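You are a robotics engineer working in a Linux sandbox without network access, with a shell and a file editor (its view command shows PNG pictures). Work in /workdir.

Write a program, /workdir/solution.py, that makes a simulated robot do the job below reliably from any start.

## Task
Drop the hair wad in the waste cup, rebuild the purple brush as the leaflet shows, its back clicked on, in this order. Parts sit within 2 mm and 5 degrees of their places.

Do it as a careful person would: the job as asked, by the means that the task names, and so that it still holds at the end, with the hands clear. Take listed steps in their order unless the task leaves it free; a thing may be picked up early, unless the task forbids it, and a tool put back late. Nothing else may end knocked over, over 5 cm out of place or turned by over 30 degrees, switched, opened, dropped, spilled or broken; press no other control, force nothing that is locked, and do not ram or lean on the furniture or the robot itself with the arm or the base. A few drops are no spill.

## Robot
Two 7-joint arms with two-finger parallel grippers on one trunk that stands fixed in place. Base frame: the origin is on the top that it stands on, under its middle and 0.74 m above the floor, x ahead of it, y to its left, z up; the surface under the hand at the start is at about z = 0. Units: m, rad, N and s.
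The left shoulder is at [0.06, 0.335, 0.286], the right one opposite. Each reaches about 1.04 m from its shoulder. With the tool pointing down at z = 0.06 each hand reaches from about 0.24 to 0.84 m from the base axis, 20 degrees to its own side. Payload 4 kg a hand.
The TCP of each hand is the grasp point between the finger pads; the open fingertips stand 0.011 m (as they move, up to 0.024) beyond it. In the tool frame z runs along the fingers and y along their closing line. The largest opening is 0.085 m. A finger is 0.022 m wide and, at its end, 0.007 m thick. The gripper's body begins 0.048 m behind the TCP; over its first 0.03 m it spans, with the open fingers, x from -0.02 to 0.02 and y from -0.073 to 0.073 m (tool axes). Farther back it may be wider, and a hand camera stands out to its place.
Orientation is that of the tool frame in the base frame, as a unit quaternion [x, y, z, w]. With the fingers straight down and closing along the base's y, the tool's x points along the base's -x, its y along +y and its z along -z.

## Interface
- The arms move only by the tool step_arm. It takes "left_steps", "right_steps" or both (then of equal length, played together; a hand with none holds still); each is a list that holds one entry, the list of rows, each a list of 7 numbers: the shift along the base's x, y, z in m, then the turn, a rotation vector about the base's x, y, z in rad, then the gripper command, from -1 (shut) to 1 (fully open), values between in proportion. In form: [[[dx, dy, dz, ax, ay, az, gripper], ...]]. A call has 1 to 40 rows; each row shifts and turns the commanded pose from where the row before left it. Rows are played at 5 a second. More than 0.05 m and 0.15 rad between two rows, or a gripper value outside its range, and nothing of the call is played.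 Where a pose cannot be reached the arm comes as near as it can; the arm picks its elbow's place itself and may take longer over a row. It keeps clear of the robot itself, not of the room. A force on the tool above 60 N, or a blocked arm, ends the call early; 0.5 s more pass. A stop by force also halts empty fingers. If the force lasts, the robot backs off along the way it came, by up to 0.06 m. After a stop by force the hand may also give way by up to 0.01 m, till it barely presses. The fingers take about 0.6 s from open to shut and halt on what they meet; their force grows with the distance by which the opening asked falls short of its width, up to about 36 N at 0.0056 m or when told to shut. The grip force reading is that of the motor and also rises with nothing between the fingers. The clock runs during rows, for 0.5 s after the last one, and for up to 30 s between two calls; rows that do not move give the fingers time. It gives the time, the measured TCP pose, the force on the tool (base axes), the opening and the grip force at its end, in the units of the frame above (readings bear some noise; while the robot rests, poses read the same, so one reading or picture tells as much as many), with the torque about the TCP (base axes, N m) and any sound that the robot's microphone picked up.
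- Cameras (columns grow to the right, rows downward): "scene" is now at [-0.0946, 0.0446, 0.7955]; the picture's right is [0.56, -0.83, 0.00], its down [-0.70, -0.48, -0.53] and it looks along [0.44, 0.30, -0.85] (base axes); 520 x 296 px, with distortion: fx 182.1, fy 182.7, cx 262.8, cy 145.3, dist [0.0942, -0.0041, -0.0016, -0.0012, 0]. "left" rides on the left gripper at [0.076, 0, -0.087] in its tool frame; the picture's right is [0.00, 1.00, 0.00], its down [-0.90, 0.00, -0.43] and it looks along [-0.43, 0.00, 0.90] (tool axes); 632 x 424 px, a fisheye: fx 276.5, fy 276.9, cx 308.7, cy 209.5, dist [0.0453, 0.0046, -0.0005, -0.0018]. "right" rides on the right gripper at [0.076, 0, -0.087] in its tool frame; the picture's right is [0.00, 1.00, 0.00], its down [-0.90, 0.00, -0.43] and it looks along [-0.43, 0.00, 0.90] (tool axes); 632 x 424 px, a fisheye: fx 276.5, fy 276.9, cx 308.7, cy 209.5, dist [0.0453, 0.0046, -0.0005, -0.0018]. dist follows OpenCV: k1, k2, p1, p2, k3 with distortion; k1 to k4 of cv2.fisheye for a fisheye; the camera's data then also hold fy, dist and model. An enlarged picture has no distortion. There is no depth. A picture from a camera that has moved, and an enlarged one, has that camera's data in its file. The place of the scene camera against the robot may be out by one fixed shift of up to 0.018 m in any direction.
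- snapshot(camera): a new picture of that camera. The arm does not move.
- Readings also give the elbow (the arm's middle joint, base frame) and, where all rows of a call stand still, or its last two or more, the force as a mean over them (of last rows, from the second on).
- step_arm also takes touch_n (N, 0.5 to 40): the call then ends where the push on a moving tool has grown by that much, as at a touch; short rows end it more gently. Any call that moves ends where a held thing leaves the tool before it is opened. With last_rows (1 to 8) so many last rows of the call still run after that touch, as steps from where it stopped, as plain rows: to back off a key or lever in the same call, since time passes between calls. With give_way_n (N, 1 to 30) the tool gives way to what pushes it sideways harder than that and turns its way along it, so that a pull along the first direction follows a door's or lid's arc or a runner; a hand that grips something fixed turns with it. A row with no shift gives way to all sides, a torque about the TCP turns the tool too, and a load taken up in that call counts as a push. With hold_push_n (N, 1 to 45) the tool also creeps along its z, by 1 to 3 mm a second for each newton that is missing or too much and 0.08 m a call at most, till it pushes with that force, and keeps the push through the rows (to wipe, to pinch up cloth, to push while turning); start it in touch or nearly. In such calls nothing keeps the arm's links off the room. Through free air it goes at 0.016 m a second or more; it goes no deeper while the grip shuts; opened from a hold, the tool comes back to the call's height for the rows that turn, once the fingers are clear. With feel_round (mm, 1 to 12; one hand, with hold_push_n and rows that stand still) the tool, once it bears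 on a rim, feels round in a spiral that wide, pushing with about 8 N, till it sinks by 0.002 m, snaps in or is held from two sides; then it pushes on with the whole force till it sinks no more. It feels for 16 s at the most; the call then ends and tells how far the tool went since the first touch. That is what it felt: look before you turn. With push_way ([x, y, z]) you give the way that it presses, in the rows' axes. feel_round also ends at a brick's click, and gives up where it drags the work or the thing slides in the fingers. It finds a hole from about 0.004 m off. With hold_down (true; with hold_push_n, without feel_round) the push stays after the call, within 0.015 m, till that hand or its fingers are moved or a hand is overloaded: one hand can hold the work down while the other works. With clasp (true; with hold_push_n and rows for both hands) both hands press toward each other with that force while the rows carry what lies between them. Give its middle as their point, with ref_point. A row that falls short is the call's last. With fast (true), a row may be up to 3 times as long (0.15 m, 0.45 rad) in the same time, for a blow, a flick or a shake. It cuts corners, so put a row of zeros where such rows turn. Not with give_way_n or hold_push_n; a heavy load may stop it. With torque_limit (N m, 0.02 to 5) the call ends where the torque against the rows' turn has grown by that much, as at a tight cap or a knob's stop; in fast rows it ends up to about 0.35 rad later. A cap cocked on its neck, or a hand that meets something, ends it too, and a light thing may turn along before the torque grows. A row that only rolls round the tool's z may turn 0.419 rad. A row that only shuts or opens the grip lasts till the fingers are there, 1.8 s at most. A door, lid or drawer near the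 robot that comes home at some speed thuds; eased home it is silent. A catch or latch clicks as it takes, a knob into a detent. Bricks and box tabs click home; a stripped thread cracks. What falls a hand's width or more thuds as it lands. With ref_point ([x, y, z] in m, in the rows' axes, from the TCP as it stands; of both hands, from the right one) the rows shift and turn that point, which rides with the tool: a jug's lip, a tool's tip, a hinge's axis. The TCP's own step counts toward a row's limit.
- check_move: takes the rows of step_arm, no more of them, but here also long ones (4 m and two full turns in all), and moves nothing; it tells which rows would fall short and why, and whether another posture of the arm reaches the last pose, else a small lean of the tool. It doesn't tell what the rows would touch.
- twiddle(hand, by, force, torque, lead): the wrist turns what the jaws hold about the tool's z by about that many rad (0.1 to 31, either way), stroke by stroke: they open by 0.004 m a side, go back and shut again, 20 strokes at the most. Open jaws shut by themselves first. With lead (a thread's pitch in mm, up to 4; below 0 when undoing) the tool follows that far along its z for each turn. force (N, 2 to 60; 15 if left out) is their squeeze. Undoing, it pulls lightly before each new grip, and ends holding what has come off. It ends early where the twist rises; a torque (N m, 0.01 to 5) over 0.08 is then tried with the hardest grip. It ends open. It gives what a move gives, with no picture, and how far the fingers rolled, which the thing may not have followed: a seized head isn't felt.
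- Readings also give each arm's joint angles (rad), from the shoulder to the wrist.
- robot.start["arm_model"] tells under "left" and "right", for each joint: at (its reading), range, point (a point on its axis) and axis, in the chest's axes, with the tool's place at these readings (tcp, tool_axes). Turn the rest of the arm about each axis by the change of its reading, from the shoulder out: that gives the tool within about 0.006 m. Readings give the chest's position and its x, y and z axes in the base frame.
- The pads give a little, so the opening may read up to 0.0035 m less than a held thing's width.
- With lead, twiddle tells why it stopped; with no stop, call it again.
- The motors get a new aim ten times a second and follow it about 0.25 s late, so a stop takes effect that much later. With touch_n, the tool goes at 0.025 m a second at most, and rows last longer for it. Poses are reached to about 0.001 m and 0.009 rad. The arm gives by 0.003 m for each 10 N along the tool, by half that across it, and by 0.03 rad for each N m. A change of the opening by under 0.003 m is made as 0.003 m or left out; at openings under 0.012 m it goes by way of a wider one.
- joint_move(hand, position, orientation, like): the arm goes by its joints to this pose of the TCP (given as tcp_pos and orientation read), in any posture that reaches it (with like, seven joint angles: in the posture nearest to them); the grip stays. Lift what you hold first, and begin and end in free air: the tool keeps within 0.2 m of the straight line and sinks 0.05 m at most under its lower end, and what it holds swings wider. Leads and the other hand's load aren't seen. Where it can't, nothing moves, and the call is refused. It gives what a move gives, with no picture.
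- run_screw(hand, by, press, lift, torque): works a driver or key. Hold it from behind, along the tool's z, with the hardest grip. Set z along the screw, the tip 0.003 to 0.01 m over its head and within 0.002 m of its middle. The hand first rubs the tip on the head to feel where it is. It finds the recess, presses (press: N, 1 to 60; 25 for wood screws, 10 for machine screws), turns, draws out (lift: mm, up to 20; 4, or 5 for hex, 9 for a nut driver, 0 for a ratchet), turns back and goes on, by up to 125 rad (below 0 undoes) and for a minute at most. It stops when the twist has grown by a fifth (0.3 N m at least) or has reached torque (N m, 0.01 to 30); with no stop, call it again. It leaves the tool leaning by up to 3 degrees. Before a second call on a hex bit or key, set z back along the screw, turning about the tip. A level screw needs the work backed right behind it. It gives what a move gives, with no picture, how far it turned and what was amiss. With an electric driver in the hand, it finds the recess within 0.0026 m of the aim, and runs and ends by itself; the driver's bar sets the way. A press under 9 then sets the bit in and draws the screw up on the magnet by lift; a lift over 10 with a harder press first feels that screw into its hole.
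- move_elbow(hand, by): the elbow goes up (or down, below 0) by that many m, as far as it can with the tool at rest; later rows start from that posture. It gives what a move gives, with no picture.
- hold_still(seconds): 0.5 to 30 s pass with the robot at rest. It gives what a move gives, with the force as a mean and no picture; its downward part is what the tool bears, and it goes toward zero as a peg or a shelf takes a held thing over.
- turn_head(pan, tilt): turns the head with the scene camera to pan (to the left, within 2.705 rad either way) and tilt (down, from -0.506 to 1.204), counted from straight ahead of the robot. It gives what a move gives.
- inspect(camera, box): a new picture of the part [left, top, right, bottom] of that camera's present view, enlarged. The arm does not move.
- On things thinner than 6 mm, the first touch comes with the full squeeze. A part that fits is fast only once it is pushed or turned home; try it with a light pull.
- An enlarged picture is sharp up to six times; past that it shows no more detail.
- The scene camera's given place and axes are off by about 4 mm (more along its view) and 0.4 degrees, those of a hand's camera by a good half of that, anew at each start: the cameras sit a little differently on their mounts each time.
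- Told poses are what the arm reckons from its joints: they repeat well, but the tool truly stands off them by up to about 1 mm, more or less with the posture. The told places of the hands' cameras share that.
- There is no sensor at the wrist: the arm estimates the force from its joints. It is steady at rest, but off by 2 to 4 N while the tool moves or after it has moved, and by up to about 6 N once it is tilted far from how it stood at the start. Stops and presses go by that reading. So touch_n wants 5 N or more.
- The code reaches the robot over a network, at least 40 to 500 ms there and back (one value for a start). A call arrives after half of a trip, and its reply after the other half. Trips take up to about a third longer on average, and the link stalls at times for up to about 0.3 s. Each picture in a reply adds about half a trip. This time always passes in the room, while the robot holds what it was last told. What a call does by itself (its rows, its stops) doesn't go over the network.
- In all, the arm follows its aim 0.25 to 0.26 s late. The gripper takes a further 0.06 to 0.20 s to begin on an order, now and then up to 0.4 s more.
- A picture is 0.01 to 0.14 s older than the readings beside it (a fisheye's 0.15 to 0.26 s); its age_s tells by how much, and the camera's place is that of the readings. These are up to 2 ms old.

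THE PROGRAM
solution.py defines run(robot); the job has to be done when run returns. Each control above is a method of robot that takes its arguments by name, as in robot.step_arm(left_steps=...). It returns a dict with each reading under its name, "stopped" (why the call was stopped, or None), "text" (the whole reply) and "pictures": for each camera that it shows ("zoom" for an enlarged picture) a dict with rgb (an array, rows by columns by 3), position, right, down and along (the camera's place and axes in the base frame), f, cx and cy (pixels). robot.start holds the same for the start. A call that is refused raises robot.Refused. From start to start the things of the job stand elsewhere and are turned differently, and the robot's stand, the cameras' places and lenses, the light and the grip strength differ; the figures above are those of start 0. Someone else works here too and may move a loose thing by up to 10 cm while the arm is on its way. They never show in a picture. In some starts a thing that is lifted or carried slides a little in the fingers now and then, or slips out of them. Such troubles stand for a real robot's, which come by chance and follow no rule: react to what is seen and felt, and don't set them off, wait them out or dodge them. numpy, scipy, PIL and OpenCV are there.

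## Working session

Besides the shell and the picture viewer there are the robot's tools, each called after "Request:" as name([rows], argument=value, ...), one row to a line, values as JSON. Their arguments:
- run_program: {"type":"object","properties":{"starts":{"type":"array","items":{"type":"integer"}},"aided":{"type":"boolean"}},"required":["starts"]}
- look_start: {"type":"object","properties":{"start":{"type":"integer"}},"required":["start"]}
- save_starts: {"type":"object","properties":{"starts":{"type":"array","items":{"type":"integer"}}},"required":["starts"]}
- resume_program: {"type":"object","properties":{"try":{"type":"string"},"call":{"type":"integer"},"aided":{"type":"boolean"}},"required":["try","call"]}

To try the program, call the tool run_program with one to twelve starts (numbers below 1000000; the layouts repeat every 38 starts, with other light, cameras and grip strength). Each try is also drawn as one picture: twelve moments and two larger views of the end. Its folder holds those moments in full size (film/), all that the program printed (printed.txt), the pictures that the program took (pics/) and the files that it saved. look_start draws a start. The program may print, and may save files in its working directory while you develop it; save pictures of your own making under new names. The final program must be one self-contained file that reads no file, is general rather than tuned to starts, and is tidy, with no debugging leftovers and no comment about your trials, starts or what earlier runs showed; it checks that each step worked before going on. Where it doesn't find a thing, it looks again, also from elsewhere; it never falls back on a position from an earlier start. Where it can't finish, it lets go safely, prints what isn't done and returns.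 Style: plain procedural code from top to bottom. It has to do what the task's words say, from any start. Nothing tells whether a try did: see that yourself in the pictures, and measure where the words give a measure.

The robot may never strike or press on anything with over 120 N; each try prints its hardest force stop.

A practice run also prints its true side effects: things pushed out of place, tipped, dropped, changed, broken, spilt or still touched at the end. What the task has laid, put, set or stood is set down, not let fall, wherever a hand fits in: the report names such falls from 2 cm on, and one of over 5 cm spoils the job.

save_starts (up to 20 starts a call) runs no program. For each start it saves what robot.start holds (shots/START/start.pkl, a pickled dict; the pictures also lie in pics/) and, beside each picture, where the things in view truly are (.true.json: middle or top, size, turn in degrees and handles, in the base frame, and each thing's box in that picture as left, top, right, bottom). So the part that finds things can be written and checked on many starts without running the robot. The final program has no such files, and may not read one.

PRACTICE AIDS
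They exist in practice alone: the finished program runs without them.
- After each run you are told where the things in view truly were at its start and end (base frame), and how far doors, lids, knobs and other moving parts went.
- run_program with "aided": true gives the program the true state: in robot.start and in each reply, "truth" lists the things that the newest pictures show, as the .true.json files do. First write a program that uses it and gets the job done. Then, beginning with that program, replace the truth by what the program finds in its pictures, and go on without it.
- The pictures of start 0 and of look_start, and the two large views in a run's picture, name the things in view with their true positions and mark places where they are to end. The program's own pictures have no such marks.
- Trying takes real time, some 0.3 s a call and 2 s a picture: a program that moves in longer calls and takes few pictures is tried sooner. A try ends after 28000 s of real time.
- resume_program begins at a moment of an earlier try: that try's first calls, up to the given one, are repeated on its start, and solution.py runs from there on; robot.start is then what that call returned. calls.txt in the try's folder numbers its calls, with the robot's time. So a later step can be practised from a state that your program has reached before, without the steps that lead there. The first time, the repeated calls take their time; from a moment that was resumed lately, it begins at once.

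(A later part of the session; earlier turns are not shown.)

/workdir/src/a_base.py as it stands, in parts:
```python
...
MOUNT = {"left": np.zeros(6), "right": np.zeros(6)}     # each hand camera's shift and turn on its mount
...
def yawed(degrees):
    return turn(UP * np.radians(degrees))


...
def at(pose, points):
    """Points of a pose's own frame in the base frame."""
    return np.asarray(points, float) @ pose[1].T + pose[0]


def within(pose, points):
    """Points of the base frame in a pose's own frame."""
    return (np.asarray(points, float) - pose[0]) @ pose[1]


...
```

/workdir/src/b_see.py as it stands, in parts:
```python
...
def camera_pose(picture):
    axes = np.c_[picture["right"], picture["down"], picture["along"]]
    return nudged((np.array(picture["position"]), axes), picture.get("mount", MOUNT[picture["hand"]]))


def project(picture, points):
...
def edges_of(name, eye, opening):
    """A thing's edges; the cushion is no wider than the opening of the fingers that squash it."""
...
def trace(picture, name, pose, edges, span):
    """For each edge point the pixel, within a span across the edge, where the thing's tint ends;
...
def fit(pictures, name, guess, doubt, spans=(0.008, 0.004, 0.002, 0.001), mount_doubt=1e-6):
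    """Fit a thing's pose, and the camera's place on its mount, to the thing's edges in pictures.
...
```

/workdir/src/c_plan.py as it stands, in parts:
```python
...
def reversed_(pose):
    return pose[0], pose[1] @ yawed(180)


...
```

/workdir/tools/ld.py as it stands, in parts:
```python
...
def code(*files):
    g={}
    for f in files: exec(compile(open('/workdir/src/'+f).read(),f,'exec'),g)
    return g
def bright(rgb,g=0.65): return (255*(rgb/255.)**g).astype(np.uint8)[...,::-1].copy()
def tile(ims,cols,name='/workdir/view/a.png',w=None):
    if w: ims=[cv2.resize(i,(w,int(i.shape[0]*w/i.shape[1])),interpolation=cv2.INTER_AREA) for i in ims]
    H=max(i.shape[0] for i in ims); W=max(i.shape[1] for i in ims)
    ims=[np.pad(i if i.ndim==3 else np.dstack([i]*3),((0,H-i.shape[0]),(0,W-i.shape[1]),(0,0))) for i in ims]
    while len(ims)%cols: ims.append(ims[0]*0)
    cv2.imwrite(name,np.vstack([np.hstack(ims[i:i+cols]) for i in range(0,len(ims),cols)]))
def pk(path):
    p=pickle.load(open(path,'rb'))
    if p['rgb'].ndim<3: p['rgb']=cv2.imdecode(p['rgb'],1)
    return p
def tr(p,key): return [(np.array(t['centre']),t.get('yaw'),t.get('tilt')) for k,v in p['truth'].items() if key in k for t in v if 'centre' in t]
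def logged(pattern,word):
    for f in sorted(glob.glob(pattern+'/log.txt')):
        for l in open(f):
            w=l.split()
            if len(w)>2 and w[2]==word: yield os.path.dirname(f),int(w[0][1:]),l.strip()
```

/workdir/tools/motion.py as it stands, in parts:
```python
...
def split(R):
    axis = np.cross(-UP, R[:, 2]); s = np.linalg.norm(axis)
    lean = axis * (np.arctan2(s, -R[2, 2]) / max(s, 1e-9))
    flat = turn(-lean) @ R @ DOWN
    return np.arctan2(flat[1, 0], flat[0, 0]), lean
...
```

```bash
cd /workdir; cat src/e_parts.py src/f_rows.py src/g_main.py src/dev.py src/xlib.py tools/build.sh tools/ld.py tools/cat.py
```

```text
# ---------------------------------------------------------------- the cushion and the back

def measure(robot, hand, name, guess, doubt, spans=(0.008, 0.004, 0.002, 0.001)):
    """A thing's full pose from one enlarged picture, or None where its edges don't fit."""
    picture = look_closely(robot, hand, at(guess, block((0.06, 0.04, 0.008))))
    if OPENING[hand] < NOW[hand + "_gripper_width"] - 0.001:
        picture["squeezed"] = NOW[hand + "_gripper_width"]
    pose, _, share = fit([picture], name, guess, doubt, spans)
    return pose if share > 0.55 else None


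def lying(robot, hand, name):
    """The pose of a part that lies about, maybe tilted over the board's edge."""
    pose = measure(robot, hand, name, find(robot, hand, name, 0.17), [0.01, 0.01, 0.01, 0.2, 0.2, 0.1])
    if pose is None:
        raise Setback(f"the {name} is not clear to see")
    underside = at(pose, block(HALF[name]) * [0.9, 0.8, 0] - UP * HALF[name][2])
    hover = np.min(underside[:, 2] - floor(underside))
    SEEN[name] = shifted(pose, -hover * UP) if abs(hover) < 0.008 else pose
    return SEEN[name]


def part_grasps(name, pose, leans, offsets):
    height = {"cushion": 0.0035, "back": -0.001}[name]
    return [(abs(lean - leans[0]) / 20 + abs(offset) * 50, gripping(end, [offset, 0, height], lean, 2 * HALF[name][1]))
            for end in (pose, reversed_(pose)) for lean in leans for offset in offsets]


def lift_part(robot, hand, name, pose):
    """Lift a gripped part, drawing it out first where it lies under the handle."""
    go(robot, hand, shifted(tcp(hand), 0.002 * UP), step=0.002)
    if gap(at(pose, block(HALF[name], 21)) + 0.02 * UP, [handle()]) < 0.005:
        go(robot, hand, shifted(tcp(hand), -0.025 * SEEN["frame"][1][:, 0]), step=0.005, touch_n=8)
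    go(robot, hand, shifted(tcp(hand), 0.03 * UP), step=0.01)


def lay_out(robot, name):
    """Lay a part level on the free table, lengthwise as the frame lies."""
    spot = free_spot(robot) + UP * HALF[name][2], SEEN["frame"][1]
    hand = "right" if reach("right", gripping(SEEN[name], [0, 0, 0], 0, 0.05)) < 0.7 else "left"
    rest(robot, "left" if hand == "right" else "right")
    pose = lying(robot, hand, name)
    opening = 2 * HALF[name][1] + 0.016
    tool = best_grasp(hand, name, part_grasps(name, pose, (0, 12, -12, 24, -24), np.arange(-3, 4) * 0.009), opening)
    if tool is None:
        raise Setback(f"no room to grip the {name}")
    close_on(robot, hand, tool, opening, GRIPS[name])
    held = relative(tcp(hand), pose)
    there = max((carrying(held, end) for end in (spot, reversed_(spot))), key=lambda tool: reachable(hand, tool))
    lift_part(robot, hand, name, pose)
    carry(robot, hand, name, shifted(there, 0.03 * UP), 0.1)
    set_down(robot, hand, there, opening)
    SEEN[name] = spot
    rest(robot, "right")


def take_part(robot, name):
    """Get a part into the left hand, held as it is to be put in; gives its pose in the tool frame."""
    opening = 2 * HALF[name][1] + 0.016
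    for _ in range(2):
        survey(robot, [name])
        if best_grasp("left", name, part_grasps(name, SEEN[name], [LEAN], [0.0]), opening) is not None:
            rest(robot, "right")
            pose = lying(robot, "left", name)
            tool = best_grasp("left", name, part_grasps(name, pose, [LEAN], [0.0]), opening)
            if tool is not None and tilt_of(pose[1]) < 5:
                close_on(robot, "left", tool, opening, GRIPS[name])
                pose = pose if pose[1][:, 0] @ tool[1][:, 0] > 0 else reversed_(pose)
                held = relative(tcp("left"), pose)
                lift_part(robot, "left", name, pose)
                return held
        lay_out(robot, name)
    raise Setback(f"the {name} does not lie so that the left hand can take it")


def in_hand(held):
    """The pose of a thing that has this pose in the left tool's frame."""
    return at(tcp("left"), held[0]), tcp("left")[1] @ held[1]


def in_reach(tool):
    """A pose of the left tool, raised as far as its wrist needs."""
    while reach("left", tool) < NEAREST + 0.004:
        tool = shifted(tool, 0.005 * UP)
    return tool


def steady(robot, tool):
    """Bring the left tool to a pose as exactly as the arm allows."""
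    for _ in range(5):
        go(robot, "left", tool, step=0.01)
        ends = [[-0.04, 0, 0.045], [0.04, 0, 0.045]]
        if np.abs(at(tcp("left"), ends) - at(tool, ends))[:, :2].max() < 0.0006:
            return


def sink(robot, name, tool, rise, slack):
    """Lower what the left hand holds from a height straight to a tool pose; where it is caught more
    than a slack short of that, try again a little to either side. Tells whether it got there."""
    for x, y in (0, 0), (0, 0), (0, 0.7), (0, -0.7), (1.2, 0), (-1.2, 0), (0, 1.2), (0, -1.2):
        aside = shifted(tool, SEEN["frame"][1] @ [x / 1000, y / 1000, 0])
        steady(robot, shifted(aside, rise * UP))
        go(robot, "left", aside, step=0.002, touch_n=7)
        if not holds("left", GRIPS[name]):
            raise Setback(f"the {name} slipped out")
        if tcp("left")[0][2] - tool[0][2] < slack:
            return True
    return False


def put_in(robot, name, held, seat):
    """Bring the part in the left hand to its seat on the frame and let go."""
    aside = in_reach(carrying(held, shifted(seat, SEEN["frame"][1] @ [0.0, 0.075, 0.04])))
    for _ in range(2):
        carry(robot, "left", name, aside, 0.105)
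        pose = measure(robot, "left", name, in_hand(held), [0.003, 0.001, 0.002, 0.02, 0.05, 0.02])
        held = held if pose is None else relative(tcp("left"), pose)
        tool = carrying(held, seat)
        go(robot, "left", in_reach(shifted(tool, 0.03 * UP)))
        if sink(robot, name, shifted(tool, -0.001 * UP), 0.011, 0.003 if name == "cushion" else 0.006):
            SEEN[name] = seat
            return let_go(robot, "left", 2 * HALF[name][1] + 0.012)
    raise Setback(f"the {name} does not go into its place")


def look_at_frame(robot):
    """An enlarged picture of the frame, between the open fingers."""
    grip(robot, "left", 0.085)
    travel(robot, "left", in_reach(gripping(SEEN["frame"], [0.02, 0.0, 0.04], LEAN, 0.05)), 0.0)
    return look_closely(robot, "left", at(SEEN["frame"], block((0.06, 0.04, 0.008))))


def press(robot, point, force):
    """Press straight down on a point with the edge of the shut fingertips."""
    grip(robot, "left", 0.0)
    tool = gripping((point, SEEN["frame"][1]), [-0.0108, 0.0, 0.0023], LEAN, 0.0)
    travel(robot, "left", shifted(tool, 0.015 * UP), 0.0)
    go(robot, "left", shifted(tool, -0.014 * UP), step=0.001, touch_n=force)
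    go(robot, "left", shifted(tool, 0.02 * UP), step=0.01)


def cushion_sits(robot):
    """Whether the cushion sits level in the frame; notes its exact place."""
    seat, picture, corners = SEEN["frame"], look_at_frame(robot), block(HALF["cushion"], 2)
    pose, _, share = fit([picture], "cushion", seat, [0.003, 0.003, 0.003, 0.05, 0.05, 0.03], (0.004, 0.002, 0.001))
    SEEN["cushion"] = fit([picture], "cushion", seat, [0.002, 0.002, 0.0002, 0.001, 0.001, 0.02], (0.002, 0.001))[0]
    return share > 0.55 and np.abs(at(pose, corners) - at(seat, corners)).max() < 0.002


def fit_cushion(robot):
    put_in(robot, "cushion", take_part(robot, "cushion"), SEEN["frame"])
    if not cushion_sits(robot):
        press(robot, at(SEEN["frame"], [0.0, 0.0, 0.008]), 12)
        if not cushion_sits(robot):
            del SEEN["cushion"]
            raise Setback("the cushion does not sit in the frame")


def fit_back(robot):
    seat = shifted(SEEN["frame"], HALF["back"][2] * UP)
    held = take_part(robot, "back")
    SOUNDS.clear()
    put_in(robot, "back", held, seat)
    for x in 0.0, 0.03, -0.03:
        press(robot, at(seat, [x, 0.0, HALF["back"][2]]), 35)
        if any("click" in sound for sound in SOUNDS):
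            return
    raise Setback("the back did not click on")


# ---------------------------------------------------------------- the pin rows

def slot(index):
    """The pose of the top of a row that sits in a slot; the first slot is the nearest to the robot."""
    return shifted(SEEN["cushion"], SEEN["cushion"][1] @ [0.0, 0.0043 * (4.5 - index), 0.008])


def slot_states(robot):
    """For each slot "empty", "full", or "high" where its row stands out and hides the rim behind it."""
    picture = look_at_frame(robot)
    line = np.r_[-0.0435, np.linspace(-0.035, 0.035, 15)][:, None] * [1, 0, 0]
    grey = greyness(colours(picture, project(picture, [at(slot(index), line) for index in range(10)]))) > 0.6
    return ["high" if rim else "full" if np.mean(spine) > 0.8 else "empty" for rim, *spine in grey]


def take_row(robot, stock):
    """Take the row out of the first of these holders that has one; gives its pose in the tool frame."""
    grip(robot, "left", 0.02)
    while stock:
        expected = shifted(holder(stock[0]), 0.018 * UP)
        travel(robot, "left", in_reach(gripping(expected, [0.02, 0.0, 0.03], LEAN, 0.004)), 0.09)
        yaws = yaw_of(expected[1]) + np.arange(-3, 3.1, 0.5)
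        score, row = match(look(robot, "left"), "row", expected[0], 0.006, yaws, 0.0004)
        if score > LOOKS["row"][1]:
            tool = gripping(row, [0.0, 0.0, -0.005], LEAN, 0.004)
            close_on(robot, "left", tool, 0.02, GRIPS["row"])
            reached = within(row, tcp("left")[0] + row[0] - tool[0]) * [1, 0, 1]
            go(robot, "left", shifted(tool, 0.025 * UP), step=0.01)
            return relative(shifted(tool, row[1] @ reached), row)
        stock.pop(0)
    raise Setback("no pin row is left in the holders")


def measure_row(robot, held):
    """The pose of the held row in the tool frame, as the camera shows it."""
    picture = look_closely(robot, "left", at(in_hand(held), [[0.05, 0.0, -0.031], [-0.055, 0.0, 0.0]]))
    pose, scores, _ = fit_ends(picture, in_hand(held))
    return relative(tcp("left"), pose) if np.all(np.array(scores) > [0.3, 0.2, 0.1]) else held


def put_row(robot, held, seat):
    """Thread the held row's pins into a slot and let it slide home."""
    for _ in range(2):
        carry(robot, "left", "row", carrying(held, shifted(seat, seat[1] @ [0.0, -0.0018, 0.04])), 0.105)
        held = measure_row(robot, held)
        if sink(robot, "row", shifted(carrying(held, seat), 0.01 * UP), 0.021, 0.005):
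            return let_go(robot, "left", 0.012)
    raise Setback("a pin row does not go into its slot")


def fit_rows(robot, stock):
    """Fill the slots one after the other, looking at the cushion between rows."""
    for _ in range(14):
        states = slot_states(robot)
        if "high" in states:
            press(robot, slot(states.index("high"))[0], 12)
        elif "empty" in states:
            put_row(robot, take_row(robot, stock), slot(states.index("empty")))
            stock.pop(0)
        else:
            return
    raise Setback("the pin rows do not all sit in the cushion")


# ---------------------------------------------------------------- the job

def get_ready(robot):
    unfold(robot, "right", (REST["right"], leaning(0)))
    unfold(robot, "left", (np.array([0.335, 0.47, 0.25]), leaning(0)))
    survey(robot, ["frame", "brush", "cup", "cushion", "back"])
    calibrate(robot)


def persist(robot, step, *arguments):
    """Try a step up to five times; tells whether it worked."""
    for _ in range(5):
        try:
            step(robot, *arguments)
            return True
        except (Setback, robot.Refused) as setback:
            print(f"{step.__name__}: {setback}")
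            put_back(robot)
    return False


def clear_hands(robot):
    rest(robot, "right")
    rest(robot, "left")


def run(robot):
    NOW.update(robot.start)
    home, stock = [], list(range(10))
    steps = [("finding the things", get_ready),
             ("dropping the hair wad in the cup", bin_wad, home),
             ("putting the yellow brush back", return_brush, home),
             ("fitting the cushion", fit_cushion),
             ("fitting the pin rows", fit_rows, stock),
             ("clicking the back on", fit_back)]
    while steps and persist(robot, *steps[0][1:]):
        steps.pop(0)
    persist(robot, clear_hands)
    print("Not done: " + ", ".join(step[0] for step in steps) if steps else "Done.")

# ======== dev hooks
import json, sys, time, pickle
def _f(p): return None if p is None else '[%.1f %.1f %.1f] y%.1f t%.1f'%(*(p[0]*1000),yaw_of(p[1]),tilt_of(p[1]))
TRUE={}; WALL={}; PICS=[]
def T(name):
    key={'cushion':'cushion','back':'brush back','brush':'hairbrush','wad':'wad','cup':'cup','frame':'handle','row':'pin row'}[name]
    return [([round(1000*c) for c in t.get('centre',[])],t.get('yaw'),t.get('tilt')) for k,v in TRUE.items() if key in k for t in v]
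def near_row(p): return min(T('row'),key=lambda t:np.linalg.norm(np.array(t[0])-1000*p)) if T('row') else None
class Spy:
    def __init__(s,r): s.r=r; s.start=r.start; s.Refused=r.Refused; s.n=0
    def __getattr__(s,k):
        f=getattr(s.r,k)
        def g(**a):
            t0=time.time(); r=f(**a); s.n+=1; WALL[k]=WALL.get(k,0)+time.time()-t0
            if r.get('pictures'):
                d={}
                for t in r.get('truth',[]): d.setdefault(t['name'],[]).append(t)
                for n,v in d.items():
                    if n!="pin row" and n in TRUE and "centre" in v[0] and "centre" in TRUE[n][0] and np.abs(np.array(v[0]["centre"])-TRUE[n][0]["centre"]).max()>0.0015: log("   moved #%d"%s.n,n,TRUE[n][0]['centre'],v[0]['centre'],v[0].get('yaw'),v[0].get('tilt'))
                TRUE.update(d)
            if r.get('heard'): log('  #%d heard'%s.n,r['heard'])
            if r.get('stopped'): log('  #%d stop'%s.n,r['stopped'][:60],r['left_tcp_pos'],r['left_gripper_width'],r['right_tcp_pos'][2])
            for l in r['text'].split('\n'):
                if 'short' in l.lower() or 'leant' in l.lower(): log('  #%d !!'%s.n,l[:150])
            return r
        return g
LOG=open('log.txt','w')
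def log(*a): LOG.write(' '.join(str(x) for x in a)+'\n'); LOG.flush()
def wrap(name,show):
    f=globals()[name]
    def g(*a,**k):
        try: r=f(*a,**k)
        except Setback as e:
            log('#%d SETBACK in'%SPY.n,name,e); raise
        t=show(a,r)
        if t is not None: log('#%d t%.0f'%(SPY.n,NOW['clock']),name,t)
        return r
    g.__name__=name
    globals()[name]=g
LAST=[0]
def _m(a,r):
    LAST[0]=r[0]
    if a[1]=='row': return '%.2f %s T%s'%(r[0],_f(r[1]),near_row(r[1][0]))
wrap('match',_m)
def _keep(a,r):
    pickle.dump(dict({k:v for k,v in r.items() if k!='maps'},mount=MOUNT[r['hand']].copy(),truth=dict(TRUE),seen=dict(SEEN),width=NOW[r['hand']+'_gripper_width'],rgb=cv2.imencode('.png',r['rgb'])[1]),open('p%03d.pkl'%SPY.n,'wb'))
wrap('look',_keep); wrap('look_closely',_keep)
wrap('search',lambda a,r:'%s %s s%.2f T%s'%(a[1],_f(r),LAST[0],T(a[1])[:1] if a[1]!='row' else ''))
wrap('fit',lambda a,r:'%s %s share %.2f %s T%s'%(a[1],_f(r[0]),r[2],np.round(r[1]*1000,1) if len(a[0])>1 else 'guess '+_f(a[2]),T(a[1])[:1]))
def _e(a,r):
    c=at(r[0],[0,0,-.0155])
    return 'd%s r%s s%s c%s t%.1f T%s'%(np.round(within(a[1],r[0][0])*1000,1),np.round(np.degrees(turn_between(a[1][1],r[0][1])@a[1][1]),1),np.round(r[1],2),np.round(c*1000,1),tilt_of(r[0][1]),near_row(c))
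wrap('fit_ends',_e)
wrap('close_on',lambda a,r:'%s %s w%s'%(a[1],_f(tcp(a[1])),NOW[a[1]+'_gripper_width']))
wrap('free_spot',lambda a,r:np.round(r,3))
wrap('wad_on',lambda a,r:'%s %.2f'%(r,LAST[0]))
wrap('wad_in_cup',lambda a,r:'%s T%s'%(r,T('wad')))
wrap('lying',lambda a,r:_f(r))
wrap('slot_states',lambda a,r:''.join(x[0] for x in r)+' '+str([t for t in T('row') if abs(t[0][2]-27)>1 and (abs(t[0][2]-32)>1 or t[2]>2)]))
for _n in 'get_ready bin_wad return_brush fit_cushion fit_rows fit_back put_back lay_out sink cushion_sits'.split(): wrap(_n,lambda a,r:str(r))
_run=run
def run(robot):
    global SPY
    SPY=Spy(robot)
    try: _run(SPY)
    finally: log('wall',{k:round(v) for k,v in WALL.items()},'cpu',round(time.process_time())); pickle.dump((SEEN,MOUNT),open('state.pkl','wb'))
def restore(robot,run,opening=0.0):
    NOW.update(robot.start); robot.start=pickle.load(open('/workdir/shots/0/start.pkl','rb'))
    s,m=pickle.load(open('/workdir/runs/%s/state.pkl'%run,'rb')); SEEN.update(s); MOUNT.update(m); OPENING['left']=opening
def err(tool):
    p,R=tcp('left'); return np.r_[p-tool[0],turn_between(tool[1],R)]
def show(tag,e): log(tag,np.round(e[:3]*1000,1),np.round(e[3:]*1000))
def keep(name,pic): pickle.dump({k:v for k,v in pic.items() if k!='maps'},open(name+'.pkl','wb')); cv2.imwrite(name+'.png',pic['rgb'][...,::-1])
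def persist(robot, step, *arguments, tries=4):
    for _ in range(tries):
        try:
            return step(robot, *arguments)
        except Setback as setback:
            last = setback
    raise last
def near(p): return min(T('row'),key=lambda t:np.linalg.norm(np.array(t[0])-p)) if T('row') else None
#!/bin/bash
# usage: build.sh last-file... ; always starts with the base files
cd /workdir/src; cat a_base.py b_see.py c_plan.py d_wad.py e_parts.py f_rows.py "$@" > ../solution.py; python3 -m py_compile ../solution.py; python3 ../tools/names.py
import sys, json, glob, pickle, os
import numpy as np, cv2
def load(path, hand=None):
    p=json.load(open(path[:-4]+'.json')); p={k:(np.array(v) if isinstance(v,list) else v) for k,v in p.items()}
    p['rgb']=cv2.imread(path)[...,::-1].copy(); p['hand']=hand or ('right' if 'right' in os.path.basename(path) else 'left')
    return p
def code(*files):
    g={}
    for f in files: exec(compile(open('/workdir/src/'+f).read(),f,'exec'),g)
    return g
def bright(rgb,g=0.65): return (255*(rgb/255.)**g).astype(np.uint8)[...,::-1].copy()
def tile(ims,cols,name='/workdir/view/a.png',w=None):
    if w: ims=[cv2.resize(i,(w,int(i.shape[0]*w/i.shape[1])),interpolation=cv2.INTER_AREA) for i in ims]
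    H=max(i.shape[0] for i in ims); W=max(i.shape[1] for i in ims)
    ims=[np.pad(i if i.ndim==3 else np.dstack([i]*3),((0,H-i.shape[0]),(0,W-i.shape[1]),(0,0))) for i in ims]
    while len(ims)%cols: ims.append(ims[0]*0)
    cv2.imwrite(name,np.vstack([np.hstack(ims[i:i+cols]) for i in range(0,len(ims),cols)]))
def pk(path):
    p=pickle.load(open(path,'rb'))
    if p['rgb'].ndim<3: p['rgb']=cv2.imdecode(p['rgb'],1)
    return p
def tr(p,key): return [(np.array(t['centre']),t.get('yaw'),t.get('tilt')) for k,v in p['truth'].items() if key in k for t in v if 'centre' in t]
def logged(pattern,word):
    for f in sorted(glob.glob(pattern+'/log.txt')):
        for l in open(f):
            w=l.split()
            if len(w)>2 and w[2]==word: yield os.path.dirname(f),int(w[0][1:]),l.strip()
import sys, cv2, numpy as np
out=sys.argv[1]; cols=int(sys.argv[2]); gam=float(sys.argv[3]); size=int(sys.argv[4])
ims=[]
for f in sys.argv[5:]:
    im=cv2.imread(f.rstrip('!'))
    if f.endswith('!'): im=im[::-1,::-1]
    im=(255*(im/255.)**gam).astype(np.uint8)
    s=size/im.shape[1]; im=cv2.resize(im,None,fx=s,fy=s,interpolation=cv2.INTER_AREA if s<1 else cv2.INTER_CUBIC)
    cv2.putText(im,f.split('/')[-1].split('.')[0],(4,14),0,0.45,(0,255,255),1)
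    ims.append(im)
H=max(i.shape[0] for i in ims)
ims=[np.pad(i,((0,H-i.shape[0]),(0,size-i.shape[1]),(0,0))) for i in ims]
while len(ims)%cols: ims.append(ims[0]*0)
cv2.imwrite(out,np.vstack([np.hstack(ims[i:i+cols]) for i in range(0,len(ims),cols)]))
```

```bash
cd /workdir; ls runs; ls runs/022_start21 | head -20; ls runs/022_start21/film; grep -n "left the tool" -A6 -B6 runs/022_start21/log.txt | cut -c1-220 | head -60
```

```text
002_start1
004_start0
005_start0
006_start0
007_start0
008_start0
009_start0
010_start0
011_start1
011_start21
012_start0
013_start0
014_start0
015_start0
016_start0
017_start0
018_start1
019_start1
019_start10
019_start2
019_start27
020_start1
020_start2
020_start27
021_start2
022_start10
022_start16
022_start2
022_start21
022_start22
022_start25
022_start4
022_start8
calls.txt
film
film.png
log.txt
p007.pkl
p010.pkl
p013.pkl
p016.pkl
p019.pkl
p022.pkl
p025.pkl
p028.pkl
p030.pkl
p033.pkl
p036.pkl
p048.pkl
p065.pkl
p072.pkl
p074.pkl
p077.pkl
00_0s.png
01_30s.png
02_52s.png
03_77s.png
04_103s.png
05_132s.png
06_166s.png
07_208s.png
08_258s.png
09_324s.png
10_402s.png
11_474s.png
87-#234 t362 fit_ends d[ 0.8  0.2 -0.5] r[-1.5  0.4 -0.8] s[0.46 0.37 0.06] c[289.9 520.1  72.5] t1.4 T([291, 520, 73], 90.0, 2)
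88-  #237 stop stopped in row 6 (left hand): the force on the tool changed  [0.2885, 0.5238, 0.0911] 0.0035 0.2493
89-#240 t370 sink True
90-#246 t376 slot_states ffffeeeeee []
91-#250 t382 match 0.44 [401.7 387.5 42.9] y-0.1 t0.0 T([402, 387, 27], 0.0, 0)
92-#254 t388 close_on left [406.7 388.0 61.2] y-0.3 t168.1 w0.0041
93:  #256 stop stopped in row 7 (left hand): the held thing left the tool;  [0.3645, 0.4385, 0.1056] 0.0 0.2493
94-#257 SETBACK in fit_rows the left arm was stopped on its way
95-#258 t392 put_back None
96-#262 t397 slot_states ffffeeeeee [([381, 420, 24], 14.0, 62)]
97-#266 t403 match 0.42 [407.7 391.1 42.9] y0.4 t0.0 T([381, 420, 24], 14.0, 62)
98-#272 SETBACK in close_on the left hand missed its grip
99-#272 SETBACK in fit_rows the left hand missed its grip
```

View /workdir/start0/pics/000_left.png

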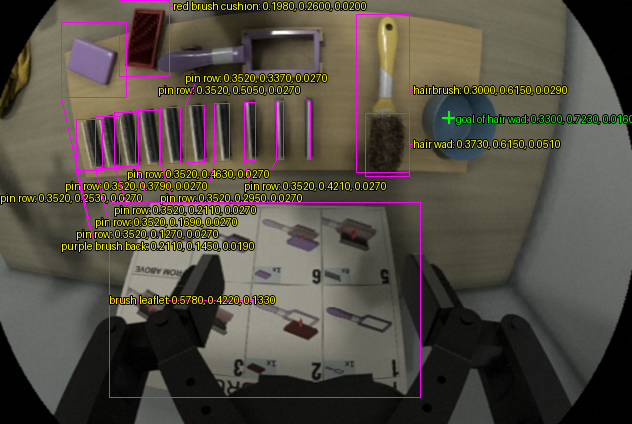

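```bash
cd /workdir; sed -n 93,125p runs/022_start21/log.txt | cut -c1-200; grep -n "left the tool" runs/022_start*/log.txt | cut -c1-200; sed -n 250,262p runs/022_start21/calls.txt | cut -c1-200; python3 - <<'E'
import sys; sys.path.insert(0,'tools')
from ld import *
ims=[bright(pk('runs/022_start21/p%03d.pkl'%n)['rgb']) for n in (250,266)]
tile(ims,2)
E
```

```text
  #256 stop stopped in row 7 (left hand): the held thing left the tool;  [0.3645, 0.4385, 0.1056] 0.0 0.2493
#257 SETBACK in fit_rows the left arm was stopped on its way
#258 t392 put_back None
#262 t397 slot_states ffffeeeeee [([381, 420, 24], 14.0, 62)]
#266 t403 match 0.42 [407.7 391.1 42.9] y0.4 t0.0 T([381, 420, 24], 14.0, 62)
#272 SETBACK in close_on the left hand missed its grip
#272 SETBACK in fit_rows the left hand missed its grip
#272 t411 put_back None
#276 t417 slot_states ffffeeeeee [([381, 420, 24], 14.0, 62)]
#280 t423 match 0.41 [407.7 391.1 42.9] y0.4 t0.0 T([381, 420, 24], 14.0, 62)
#286 SETBACK in close_on the left hand missed its grip
#286 SETBACK in fit_rows the left hand missed its grip
#286 t431 put_back None
#290 t437 slot_states ffffeeeeee [([381, 420, 24], 14.0, 62)]
#294 t443 match 0.43 [407.7 391.1 42.9] y0.4 t0.0 T([381, 420, 24], 14.0, 62)
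#300 SETBACK in close_on the left hand missed its grip
#300 SETBACK in fit_rows the left hand missed its grip
#300 t451 put_back None
#304 t457 slot_states ffffeeeeee [([381, 420, 24], 14.0, 62)]
#308 t463 match 0.42 [407.7 390.7 42.9] y0.4 t0.0 T([381, 420, 24], 14.0, 62)
#314 SETBACK in close_on the left hand missed its grip
#314 SETBACK in fit_rows the left hand missed its grip
#314 t471 put_back None
wall {'step_arm': 610, 'joint_move': 18, 'snapshot': 47, 'inspect': 36} cpu 10
runs/022_start16/log.txt:31:  #79 stop stopped in row 5 (left hand): the held thing left the tool;  [0.3981, 0.0457, 0.1049] 0.0 0.2502
runs/022_start21/log.txt:93:  #256 stop stopped in row 7 (left hand): the held thing left the tool;  [0.3645, 0.4385, 0.1056] 0.0 0.2493
runs/022_start22/log.txt:15:  #38 stop stopped in row 6 (left hand): the held thing left the tool;  [0.382, 0.4299, 0.1048] 0.0 0.2501
runs/022_start8/log.txt:75:  #207 stop stopped in row 3 (left hand): the held thing left the tool;  [0.3581, 0.3783, 0.0863] 0.0 0.2497
250 382.0 s snapshot
251 383.1 s step_arm
252 383.9 s step_arm
253 386.3 s step_arm
254 387.6 s step_arm
255 388.8 s step_arm
256 390.6 s step_arm
257 391.5 s step_arm
258 392.4 s step_arm
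259 393.8 s step_arm
260 396.2 s step_arm
261 397.1 s step_arm
262 397.2 s inspect
```

View /workdir/view/a.png

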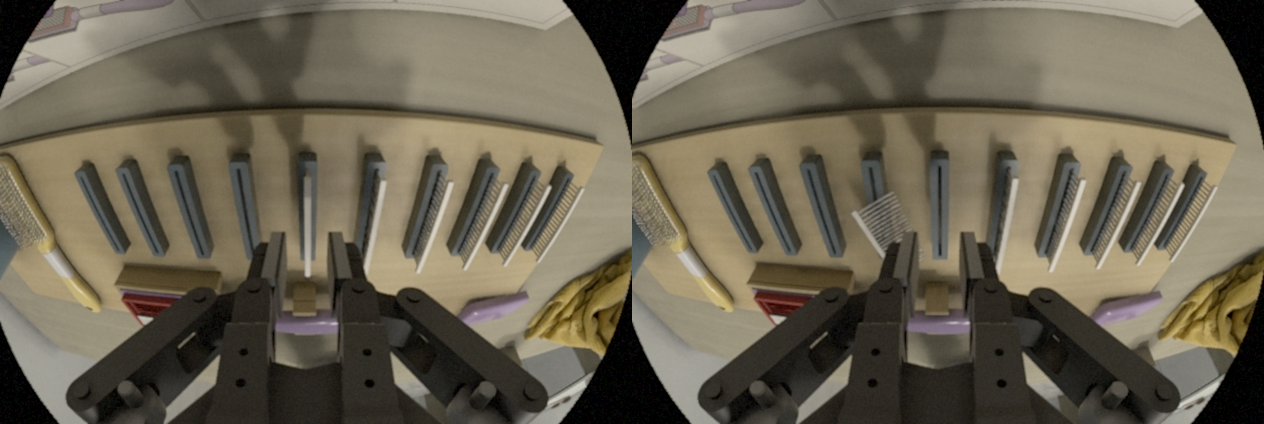

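```bash
cd /workdir; grep -h "fit back" runs/022_start{8,10,16,25}/log.txt | cut -c1-200; python3 - <<'E'
import sys; sys.path.insert(0,'tools')
from ld import *
g=code('a_base.py','b_see.py','c_plan.py')
ims=[]
for d,n,l in logged('runs/022_start*','fit'):
    if ' fit back' in l:
        p=pk(d+'/p%03d.pkl'%n); ims.append(bright(p['rgb']))
print(len(ims),ims[0].shape)
tile(ims[:12],4,w=400)
E
```

```text
#367 t553 fit back [190.7 108.0 18.0] y12.6 t2.1 share 1.00 guess [190.0 108.0 20.0] y12.0 t0.0 T[([192, 109, 19], -167.0, 0)]
#376 t567 fit back [169.6 470.5 87.0] y89.5 t0.8 share 0.80 guess [169.4 468.9 86.7] y90.0 t0.2 T[([169, 470, 87], -90.0, 2)]
#399 t608 fit back [245.3 470.7 48.0] y90.0 t0.7 share 0.86 guess [244.3 469.2 48.0] y90.0 t0.0 T[([245, 470, 47], -90.0, 0)]
#408 t620 fit back [170.9 470.6 87.0] y90.1 t0.4 share 0.74 guess [170.1 468.6 86.5] y90.1 t0.1 T[([171, 468, 87], -90.0, 1)]
#433 t661 fit back [245.5 467.4 50.2] y90.1 t2.3 share 0.86 guess [244.3 465.2 48.0] y90.0 t0.0 T[([245, 467, 50], -90.0, 3)]
#442 t673 fit back [170.9 470.6 87.5] y90.1 t0.8 share 0.74 guess [170.4 468.3 86.5] y90.0 t0.2 T[([171, 468, 87], -90.0, 1)]
#465 t711 fit back [245.8 468.0 49.8] y89.5 t1.6 share 0.76 guess [245.3 467.2 48.0] y90.0 t0.0 T[([245, 468, 50], -90.0, 3)]
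#474 t723 fit back [171.0 472.1 88.6] y90.3 t1.6 share 0.79 guess [170.4 469.3 87.0] y90.0 t0.2 T[([171, 470, 88], -90.0, 1)]
#511 t778 fit back [245.9 469.6 50.0] y89.4 t2.1 share 0.82 guess [245.3 468.2 48.0] y90.0 t0.0 T[([245, 469, 50], -90.0, 3)]
#520 t790 fit back [170.7 471.8 87.6] y90.2 t1.0 share 0.75 guess [170.7 468.8 86.5] y89.7 t0.3 T[([170, 469, 87], -90.0, 1)]
#375 t554 fit back [254.4 100.8 18.2] y140.2 t2.6 share 1.00 guess [255.4 100.4 20.0] y140.0 t0.0 T[([255, 100, 19], 140.0, 0)]
#384 t567 fit back [221.1 472.8 85.3] y89.3 t0.8 share 0.70 guess [220.2 469.7 86.1] y89.9 t0.1 T[([220, 471, 84], -90.0, 2)]
#418 t620 fit back [295.4 471.9 47.5] y90.0 t0.3 share 0.87 guess [295.5 470.5 48.0] y90.0 t0.0 T[([295, 470, 47], -90.0, 0)]
#427 t632 fit back [221.1 471.8 86.8] y90.1 t1.2 share 0.78 guess [220.5 470.1 86.2] y90.0 t0.3 T[([221, 468, 87], -90.0, 0)]
#453 t672 fit back [296.0 468.4 49.0] y89.6 t0.4 share 0.87 guess [295.5 468.5 48.0] y90.0 t0.0 T[([295, 468, 50], -90.0, 3)]
#462 t684 fit back [220.9 473.3 88.4] y90.0 t3.7 share 0.71 guess [221.1 470.3 87.2] y89.5 t0.2 T[([220, 470, 89], -90.0, 3)]
#484 t721 fit back [295.8 470.7 49.8] y89.5 t2.2 share 0.83 guess [295.5 469.5 48.0] y90.0 t0.0 T[([295, 469, 50], -90.0, 3)]
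#493 t732 fit back [220.8 472.2 87.1] y90.4 t1.9 share 0.78 guess [220.6 470.0 86.8] y89.9 t0.4 T[([221, 468, 87], -90.0, 1)]
#516 t770 fit back [296.2 468.8 49.3] y89.6 t0.7 share 0.87 guess [295.5 468.5 48.0] y90.0 t0.0 T[([296, 469, 50], -90.0, 3)]
#525 t781 fit back [220.6 473.6 87.7] y90.1 t2.7 share 0.78 guess [220.5 470.5 86.8] y89.6 t0.3 T[([220, 470, 88], -90.0, 2)]
#371 t562 fit back [182.2 70.8 13.6] y61.7 t11.1 share 0.97 guess [183.0 69.4 8.0] y60.0 t0.0 T[([184, 74, 15], -118.0, 8)]
#380 t577 fit back [180.8 69.5 7.0] y61.5 t10.4 share 1.00 guess [181.2 70.8 8.0] y61.0 t0.0 T[([184, 74, 15], -118.0, 8)]
#397 t607 fit back [424.1 -24.9 5.8] y88.7 t1.6 share 1.00 guess [424.3 -24.6 8.0] y90.0 t0.0 T[([425, -23, 7], -91.0, 0)]
#406 t622 fit back [170.7 472.2 86.3] y89.9 t0.3 share 0.79 guess [170.3 469.0 86.0] y90.1 t0.1 T[([170, 471, 86], -90.0, 2)]
#434 t670 fit back [245.1 470.9 48.0] y89.9 t0.1 share 0.86 guess [244.3 469.8 48.0] y90.0 t0.0 T[([245, 469, 47], -90.0, 0)]
#443 t681 fit back [171.1 471.6 86.4] y90.0 t0.6 share 0.82 guess [170.8 470.2 86.5] y89.8 t0.1 T[([171, 469, 86], -90.0, 0)]
#466 t719 fit back [246.7 469.4 52.4] y89.5 t0.4 share 0.93 guess [246.3 466.8 48.0] y90.0 t0.0 T[([247, 468, 52], -90.0, 0)]
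#475 t731 fit back [171.7 469.5 90.2] y90.0 t1.1 share 0.71 guess [170.8 468.7 86.6] y90.0 t0.2 T[([172, 467, 91], -90.0, 1)]
#497 t771 fit back [245.4 469.7 49.8] y89.9 t2.8 share 0.89 guess [244.3 467.8 48.0] y90.0 t0.0 T[([245, 469, 50], -90.0, 3)]
#506 t783 fit back [170.8 471.7 87.5] y90.4 t0.8 share 0.76 guess [170.4 469.6 87.0] y90.2 t0.1 T[([171, 469, 87], -90.0, 0)]
#529 t824 fit back [245.0 469.9 49.9] y89.6 t2.6 share 0.91 guess [244.3 467.8 48.0] y90.0 t0.0 T[([245, 469, 50], -90.0, 3)]
#538 t836 fit back [171.3 470.9 87.4] y90.0 t0.9 share 0.82 guess [171.0 469.2 86.8] y89.8 t0.1 T[([171, 468, 87], -90.0, 0)]
#378 t574 fit back [199.8 125.2 18.1] y4.3 t2.2 share 1.00 guess [199.4 125.8 20.0] y4.0 t0.0 T[([201, 126, 19], -175.0, 0)]
#387 t588 fit back [169.3 473.1 87.8] y89.8 t0.8 share 0.75 guess [168.9 470.4 87.0] y90.1 t0.2 T[([170, 472, 87], -90.0, 2)]
#410 t630 fit back [244.2 468.2 47.1] y90.8 t2.7 share 0.95 guess [243.5 469.0 48.0] y91.0 t0.0 T[([245, 470, 47], -89.0, 0)]
#419 t641 fit back [168.9 473.7 84.6] y90.4 t3.6 share 0.78 guess [168.6 469.6 86.6] y90.2 t0.3 T[([170, 471, 85], -90.0, 3)]
#441 t680 fit back [244.4 467.3 49.7] y90.3 t0.9 share 0.89 guess [243.5 467.0 48.0] y90.0 t0.0 T[([245, 468, 50], -90.0, 3)]
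#450 t691 fit back [169.2 472.6 88.3] y90.3 t3.6 share 0.80 guess [169.5 469.2 86.8] y90.1 t0.1 T[([170, 470, 89], -90.0, 2)]
#483 t740 fit back [244.3 466.9 49.8] y90.3 t0.8 share 0.88 guess [243.5 467.0 48.0] y90.0 t0.0 T[([245, 468, 50], -90.0, 3)]
#492 t752 fit back [169.8 473.4 88.4] y90.3 t3.6 share 0.79 guess [170.0 470.5 87.0] y90.2 t0.2 T[([171, 471, 89], -90.0, 2)]
#526 t801 fit back [246.0 470.1 52.4] y89.2 t0.3 share 0.93 guess [245.5 466.0 48.0] y90.0 t0.0 T[([247, 468, 52], -91.0, 0)]
#535 t812 fit back [169.3 470.5 90.4] y89.8 t1.9 share 0.71 guess [169.6 470.0 87.1] y89.7 t0.1 T[([170, 468, 91], -90.0, 0)]
42 (632, 632, 3)
```

View /workdir/view/a.png

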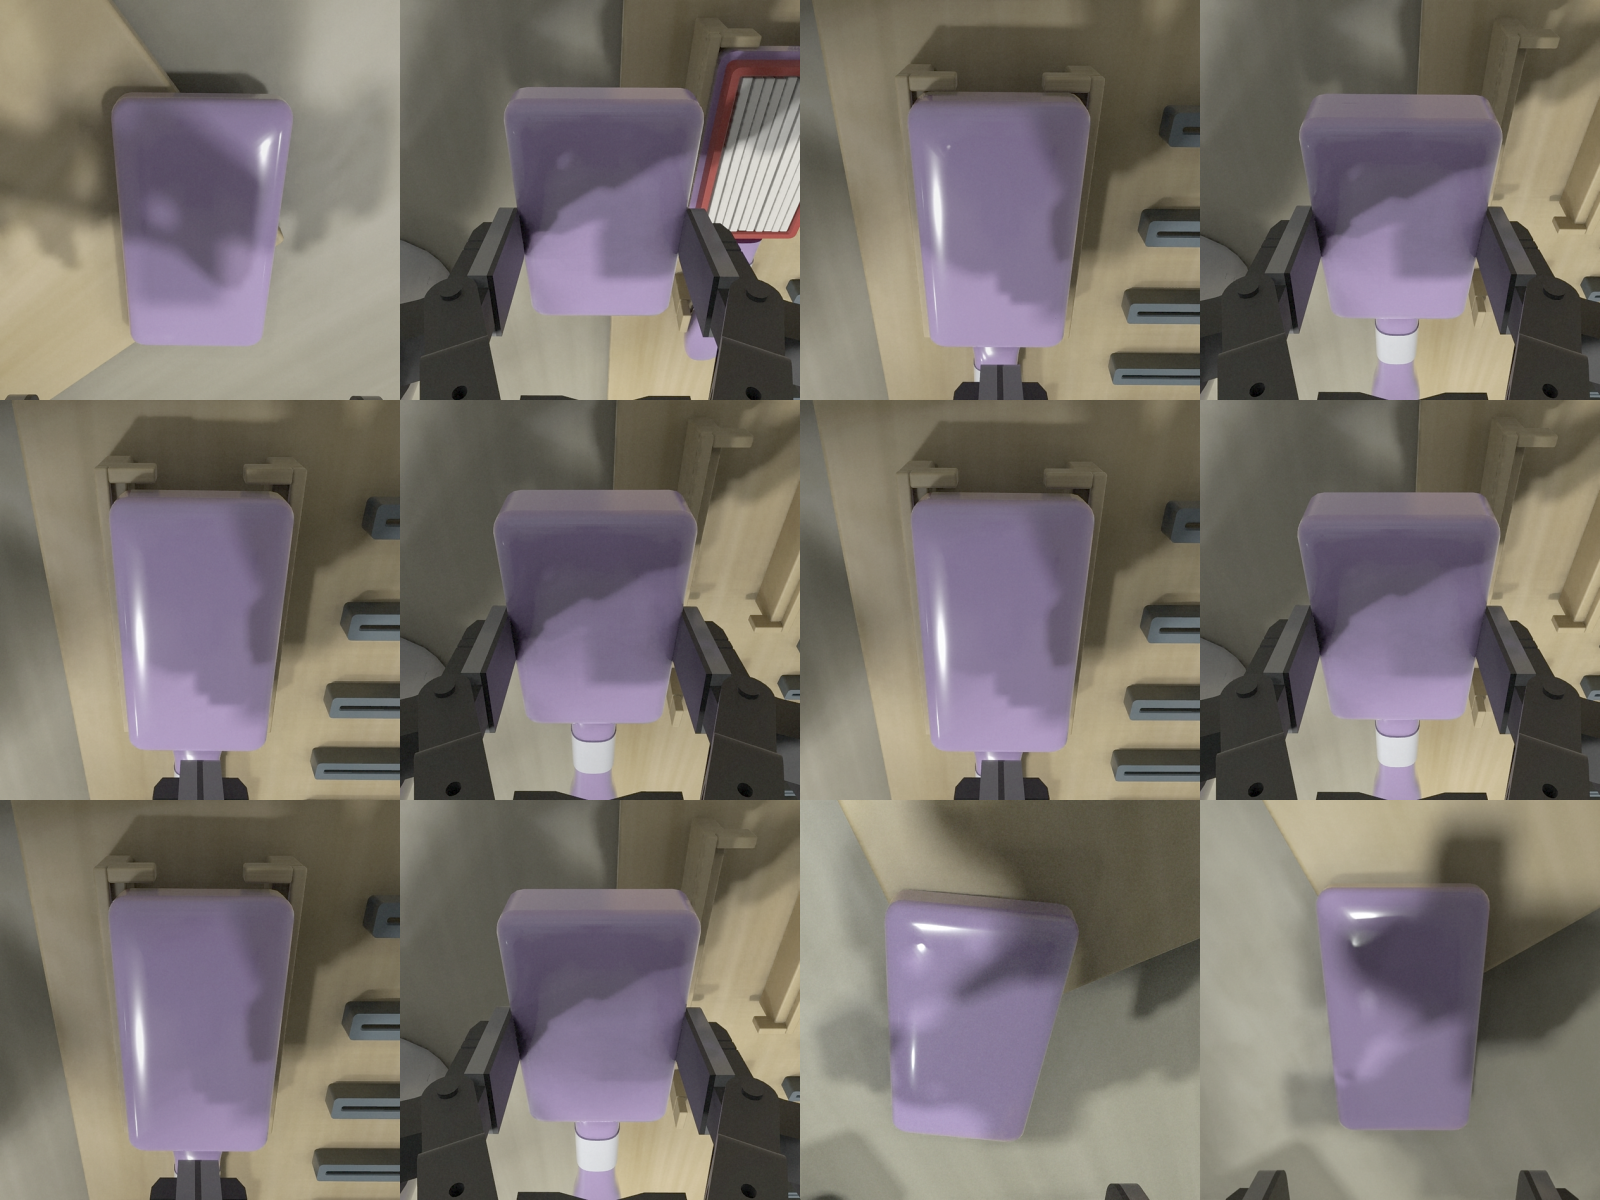

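```bash
cd /workdir; cat > tools/t7.py <<'E'
import sys; sys.path.insert(0,'tools')
from ld import *
g=code('a_base.py','b_see.py','c_plan.py'); globals().update(g)
ims=[]
for d,n,l in logged('runs/022_start*','fit'):
    if ' fit back' in l:
        p=pk(d+'/p%03d.pkl'%n); MOUNT[p['hand']]=p['mount']
        c,y,t=tr(p,'brush back')[0]
        if t>0 or p['hand']!='left': continue
        pose=(c,yawed(y))
        if within(pose,p['position'])[0]<0: pose=reversed_(pose)
        r,_,share=fit([p],'back',pose,[0.002,0.002,0.0002,0.001,0.001,0.02],(0.004,0.002,0.001))
        eye=within(r,camera_pose(p)[0])
        e=edges_of('back',eye,0.085)
        f,nrm,clear=trace(p,'back',r,e,0.002)
        res=np.sum((f-project(p,at(r,e[0])))*nrm,1)*np.linalg.norm(eye)/p['f']*1000
        print(d[-8:],n,'eye',np.round(eye*1000),'d',np.round(within(pose,r[0])*1000,1),'res',[ (round(float(np.median(x)),2)) for x in np.split(res,[14,38,52])],'%.2f'%share)
        im=bright(p['rgb'])
        for q in project(p,at(r,e[0])): cv2.circle(im,tuple(int(v*16) for v in q),24,(0,255,0),-1,cv2.LINE_AA,4)
        for q in f: cv2.circle(im,tuple(int(v*16) for v in q),20,(0,0,255),-1,cv2.LINE_AA,4)
        ims.append(im[80:260])
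tile(ims[:12],2)
E
python3 tools/t7.py
```

```text
_start10 375 eye [ 76.   3. 157.] d [-0.9  0.3 -0. ] res [-0.38, -0.26, -1.47, -0.07] 0.82
_start10 418 eye [ 78.   1. 156.] d [ 1.3 -0.4  0. ] res [0.81, 0.0, -0.02, 0.08] 0.80
_start10 427 eye [97.  1. 91.] d [ 4.  -0.2 -0. ] res [0.2, -0.09, 0.8, -0.31] 0.67
_start16 397 eye [ 73.   3. 154.] d [-1.7  0.8 -0. ] res [-0.21, -0.12, -1.22, -0.16] 0.82
_start16 434 eye [ 79.   0. 153.] d [ 1.  -0.1  0. ] res [0.88, 0.18, 0.03, 0.16] 0.83
_start16 443 eye [97.  1. 89.] d [ 2.5 -0.1  0. ] res [0.12, 0.07, 0.71, 0.08] 0.71
_start16 466 eye [ 79.   4. 147.] d [1.3 0.3 0. ] res [0.03, 0.01, 0.3, 0.1] 0.93
_start16 506 eye [96.  1. 89.] d [2.7 0.3 0. ] res [0.11, 0.01, 0.85, 0.34] 0.72
_start16 538 eye [96.  1. 90.] d [ 2.9 -0.3  0. ] res [0.13, 0.02, 0.91, 0.32] 0.70
_start25 378 eye [ 80.  -8. 151.] d [-0.3 -0.7 -0. ] res [-1.21, -0.17, -0.91, -0.17] 0.64
_start25 410 eye [ 80.   1. 149.] d [-1.8  0.8  0. ] res [-0.3, 0.07, -1.25, 0.16] 0.76
_start25 526 eye [ 78.   5. 145.] d [1.9 1.  0. ] res [0.16, -0.01, 0.28, 0.02] 0.93
_start25 535 eye [95.  0. 82.] d [ 3.2  0.8 -0. ] res [0.2, -0.04, 1.05, -0.18] 0.66
2_start8 367 eye [ 76.   4. 156.] d [-1.3 -0.7 -0. ] res [-0.23, -0.17, -1.31, -0.18] 0.82
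2_start8 399 eye [ 77.   0. 154.] d [ 0.1 -0.3  0. ] res [0.66, 0.11, 0.28, 0.22] 0.78
```

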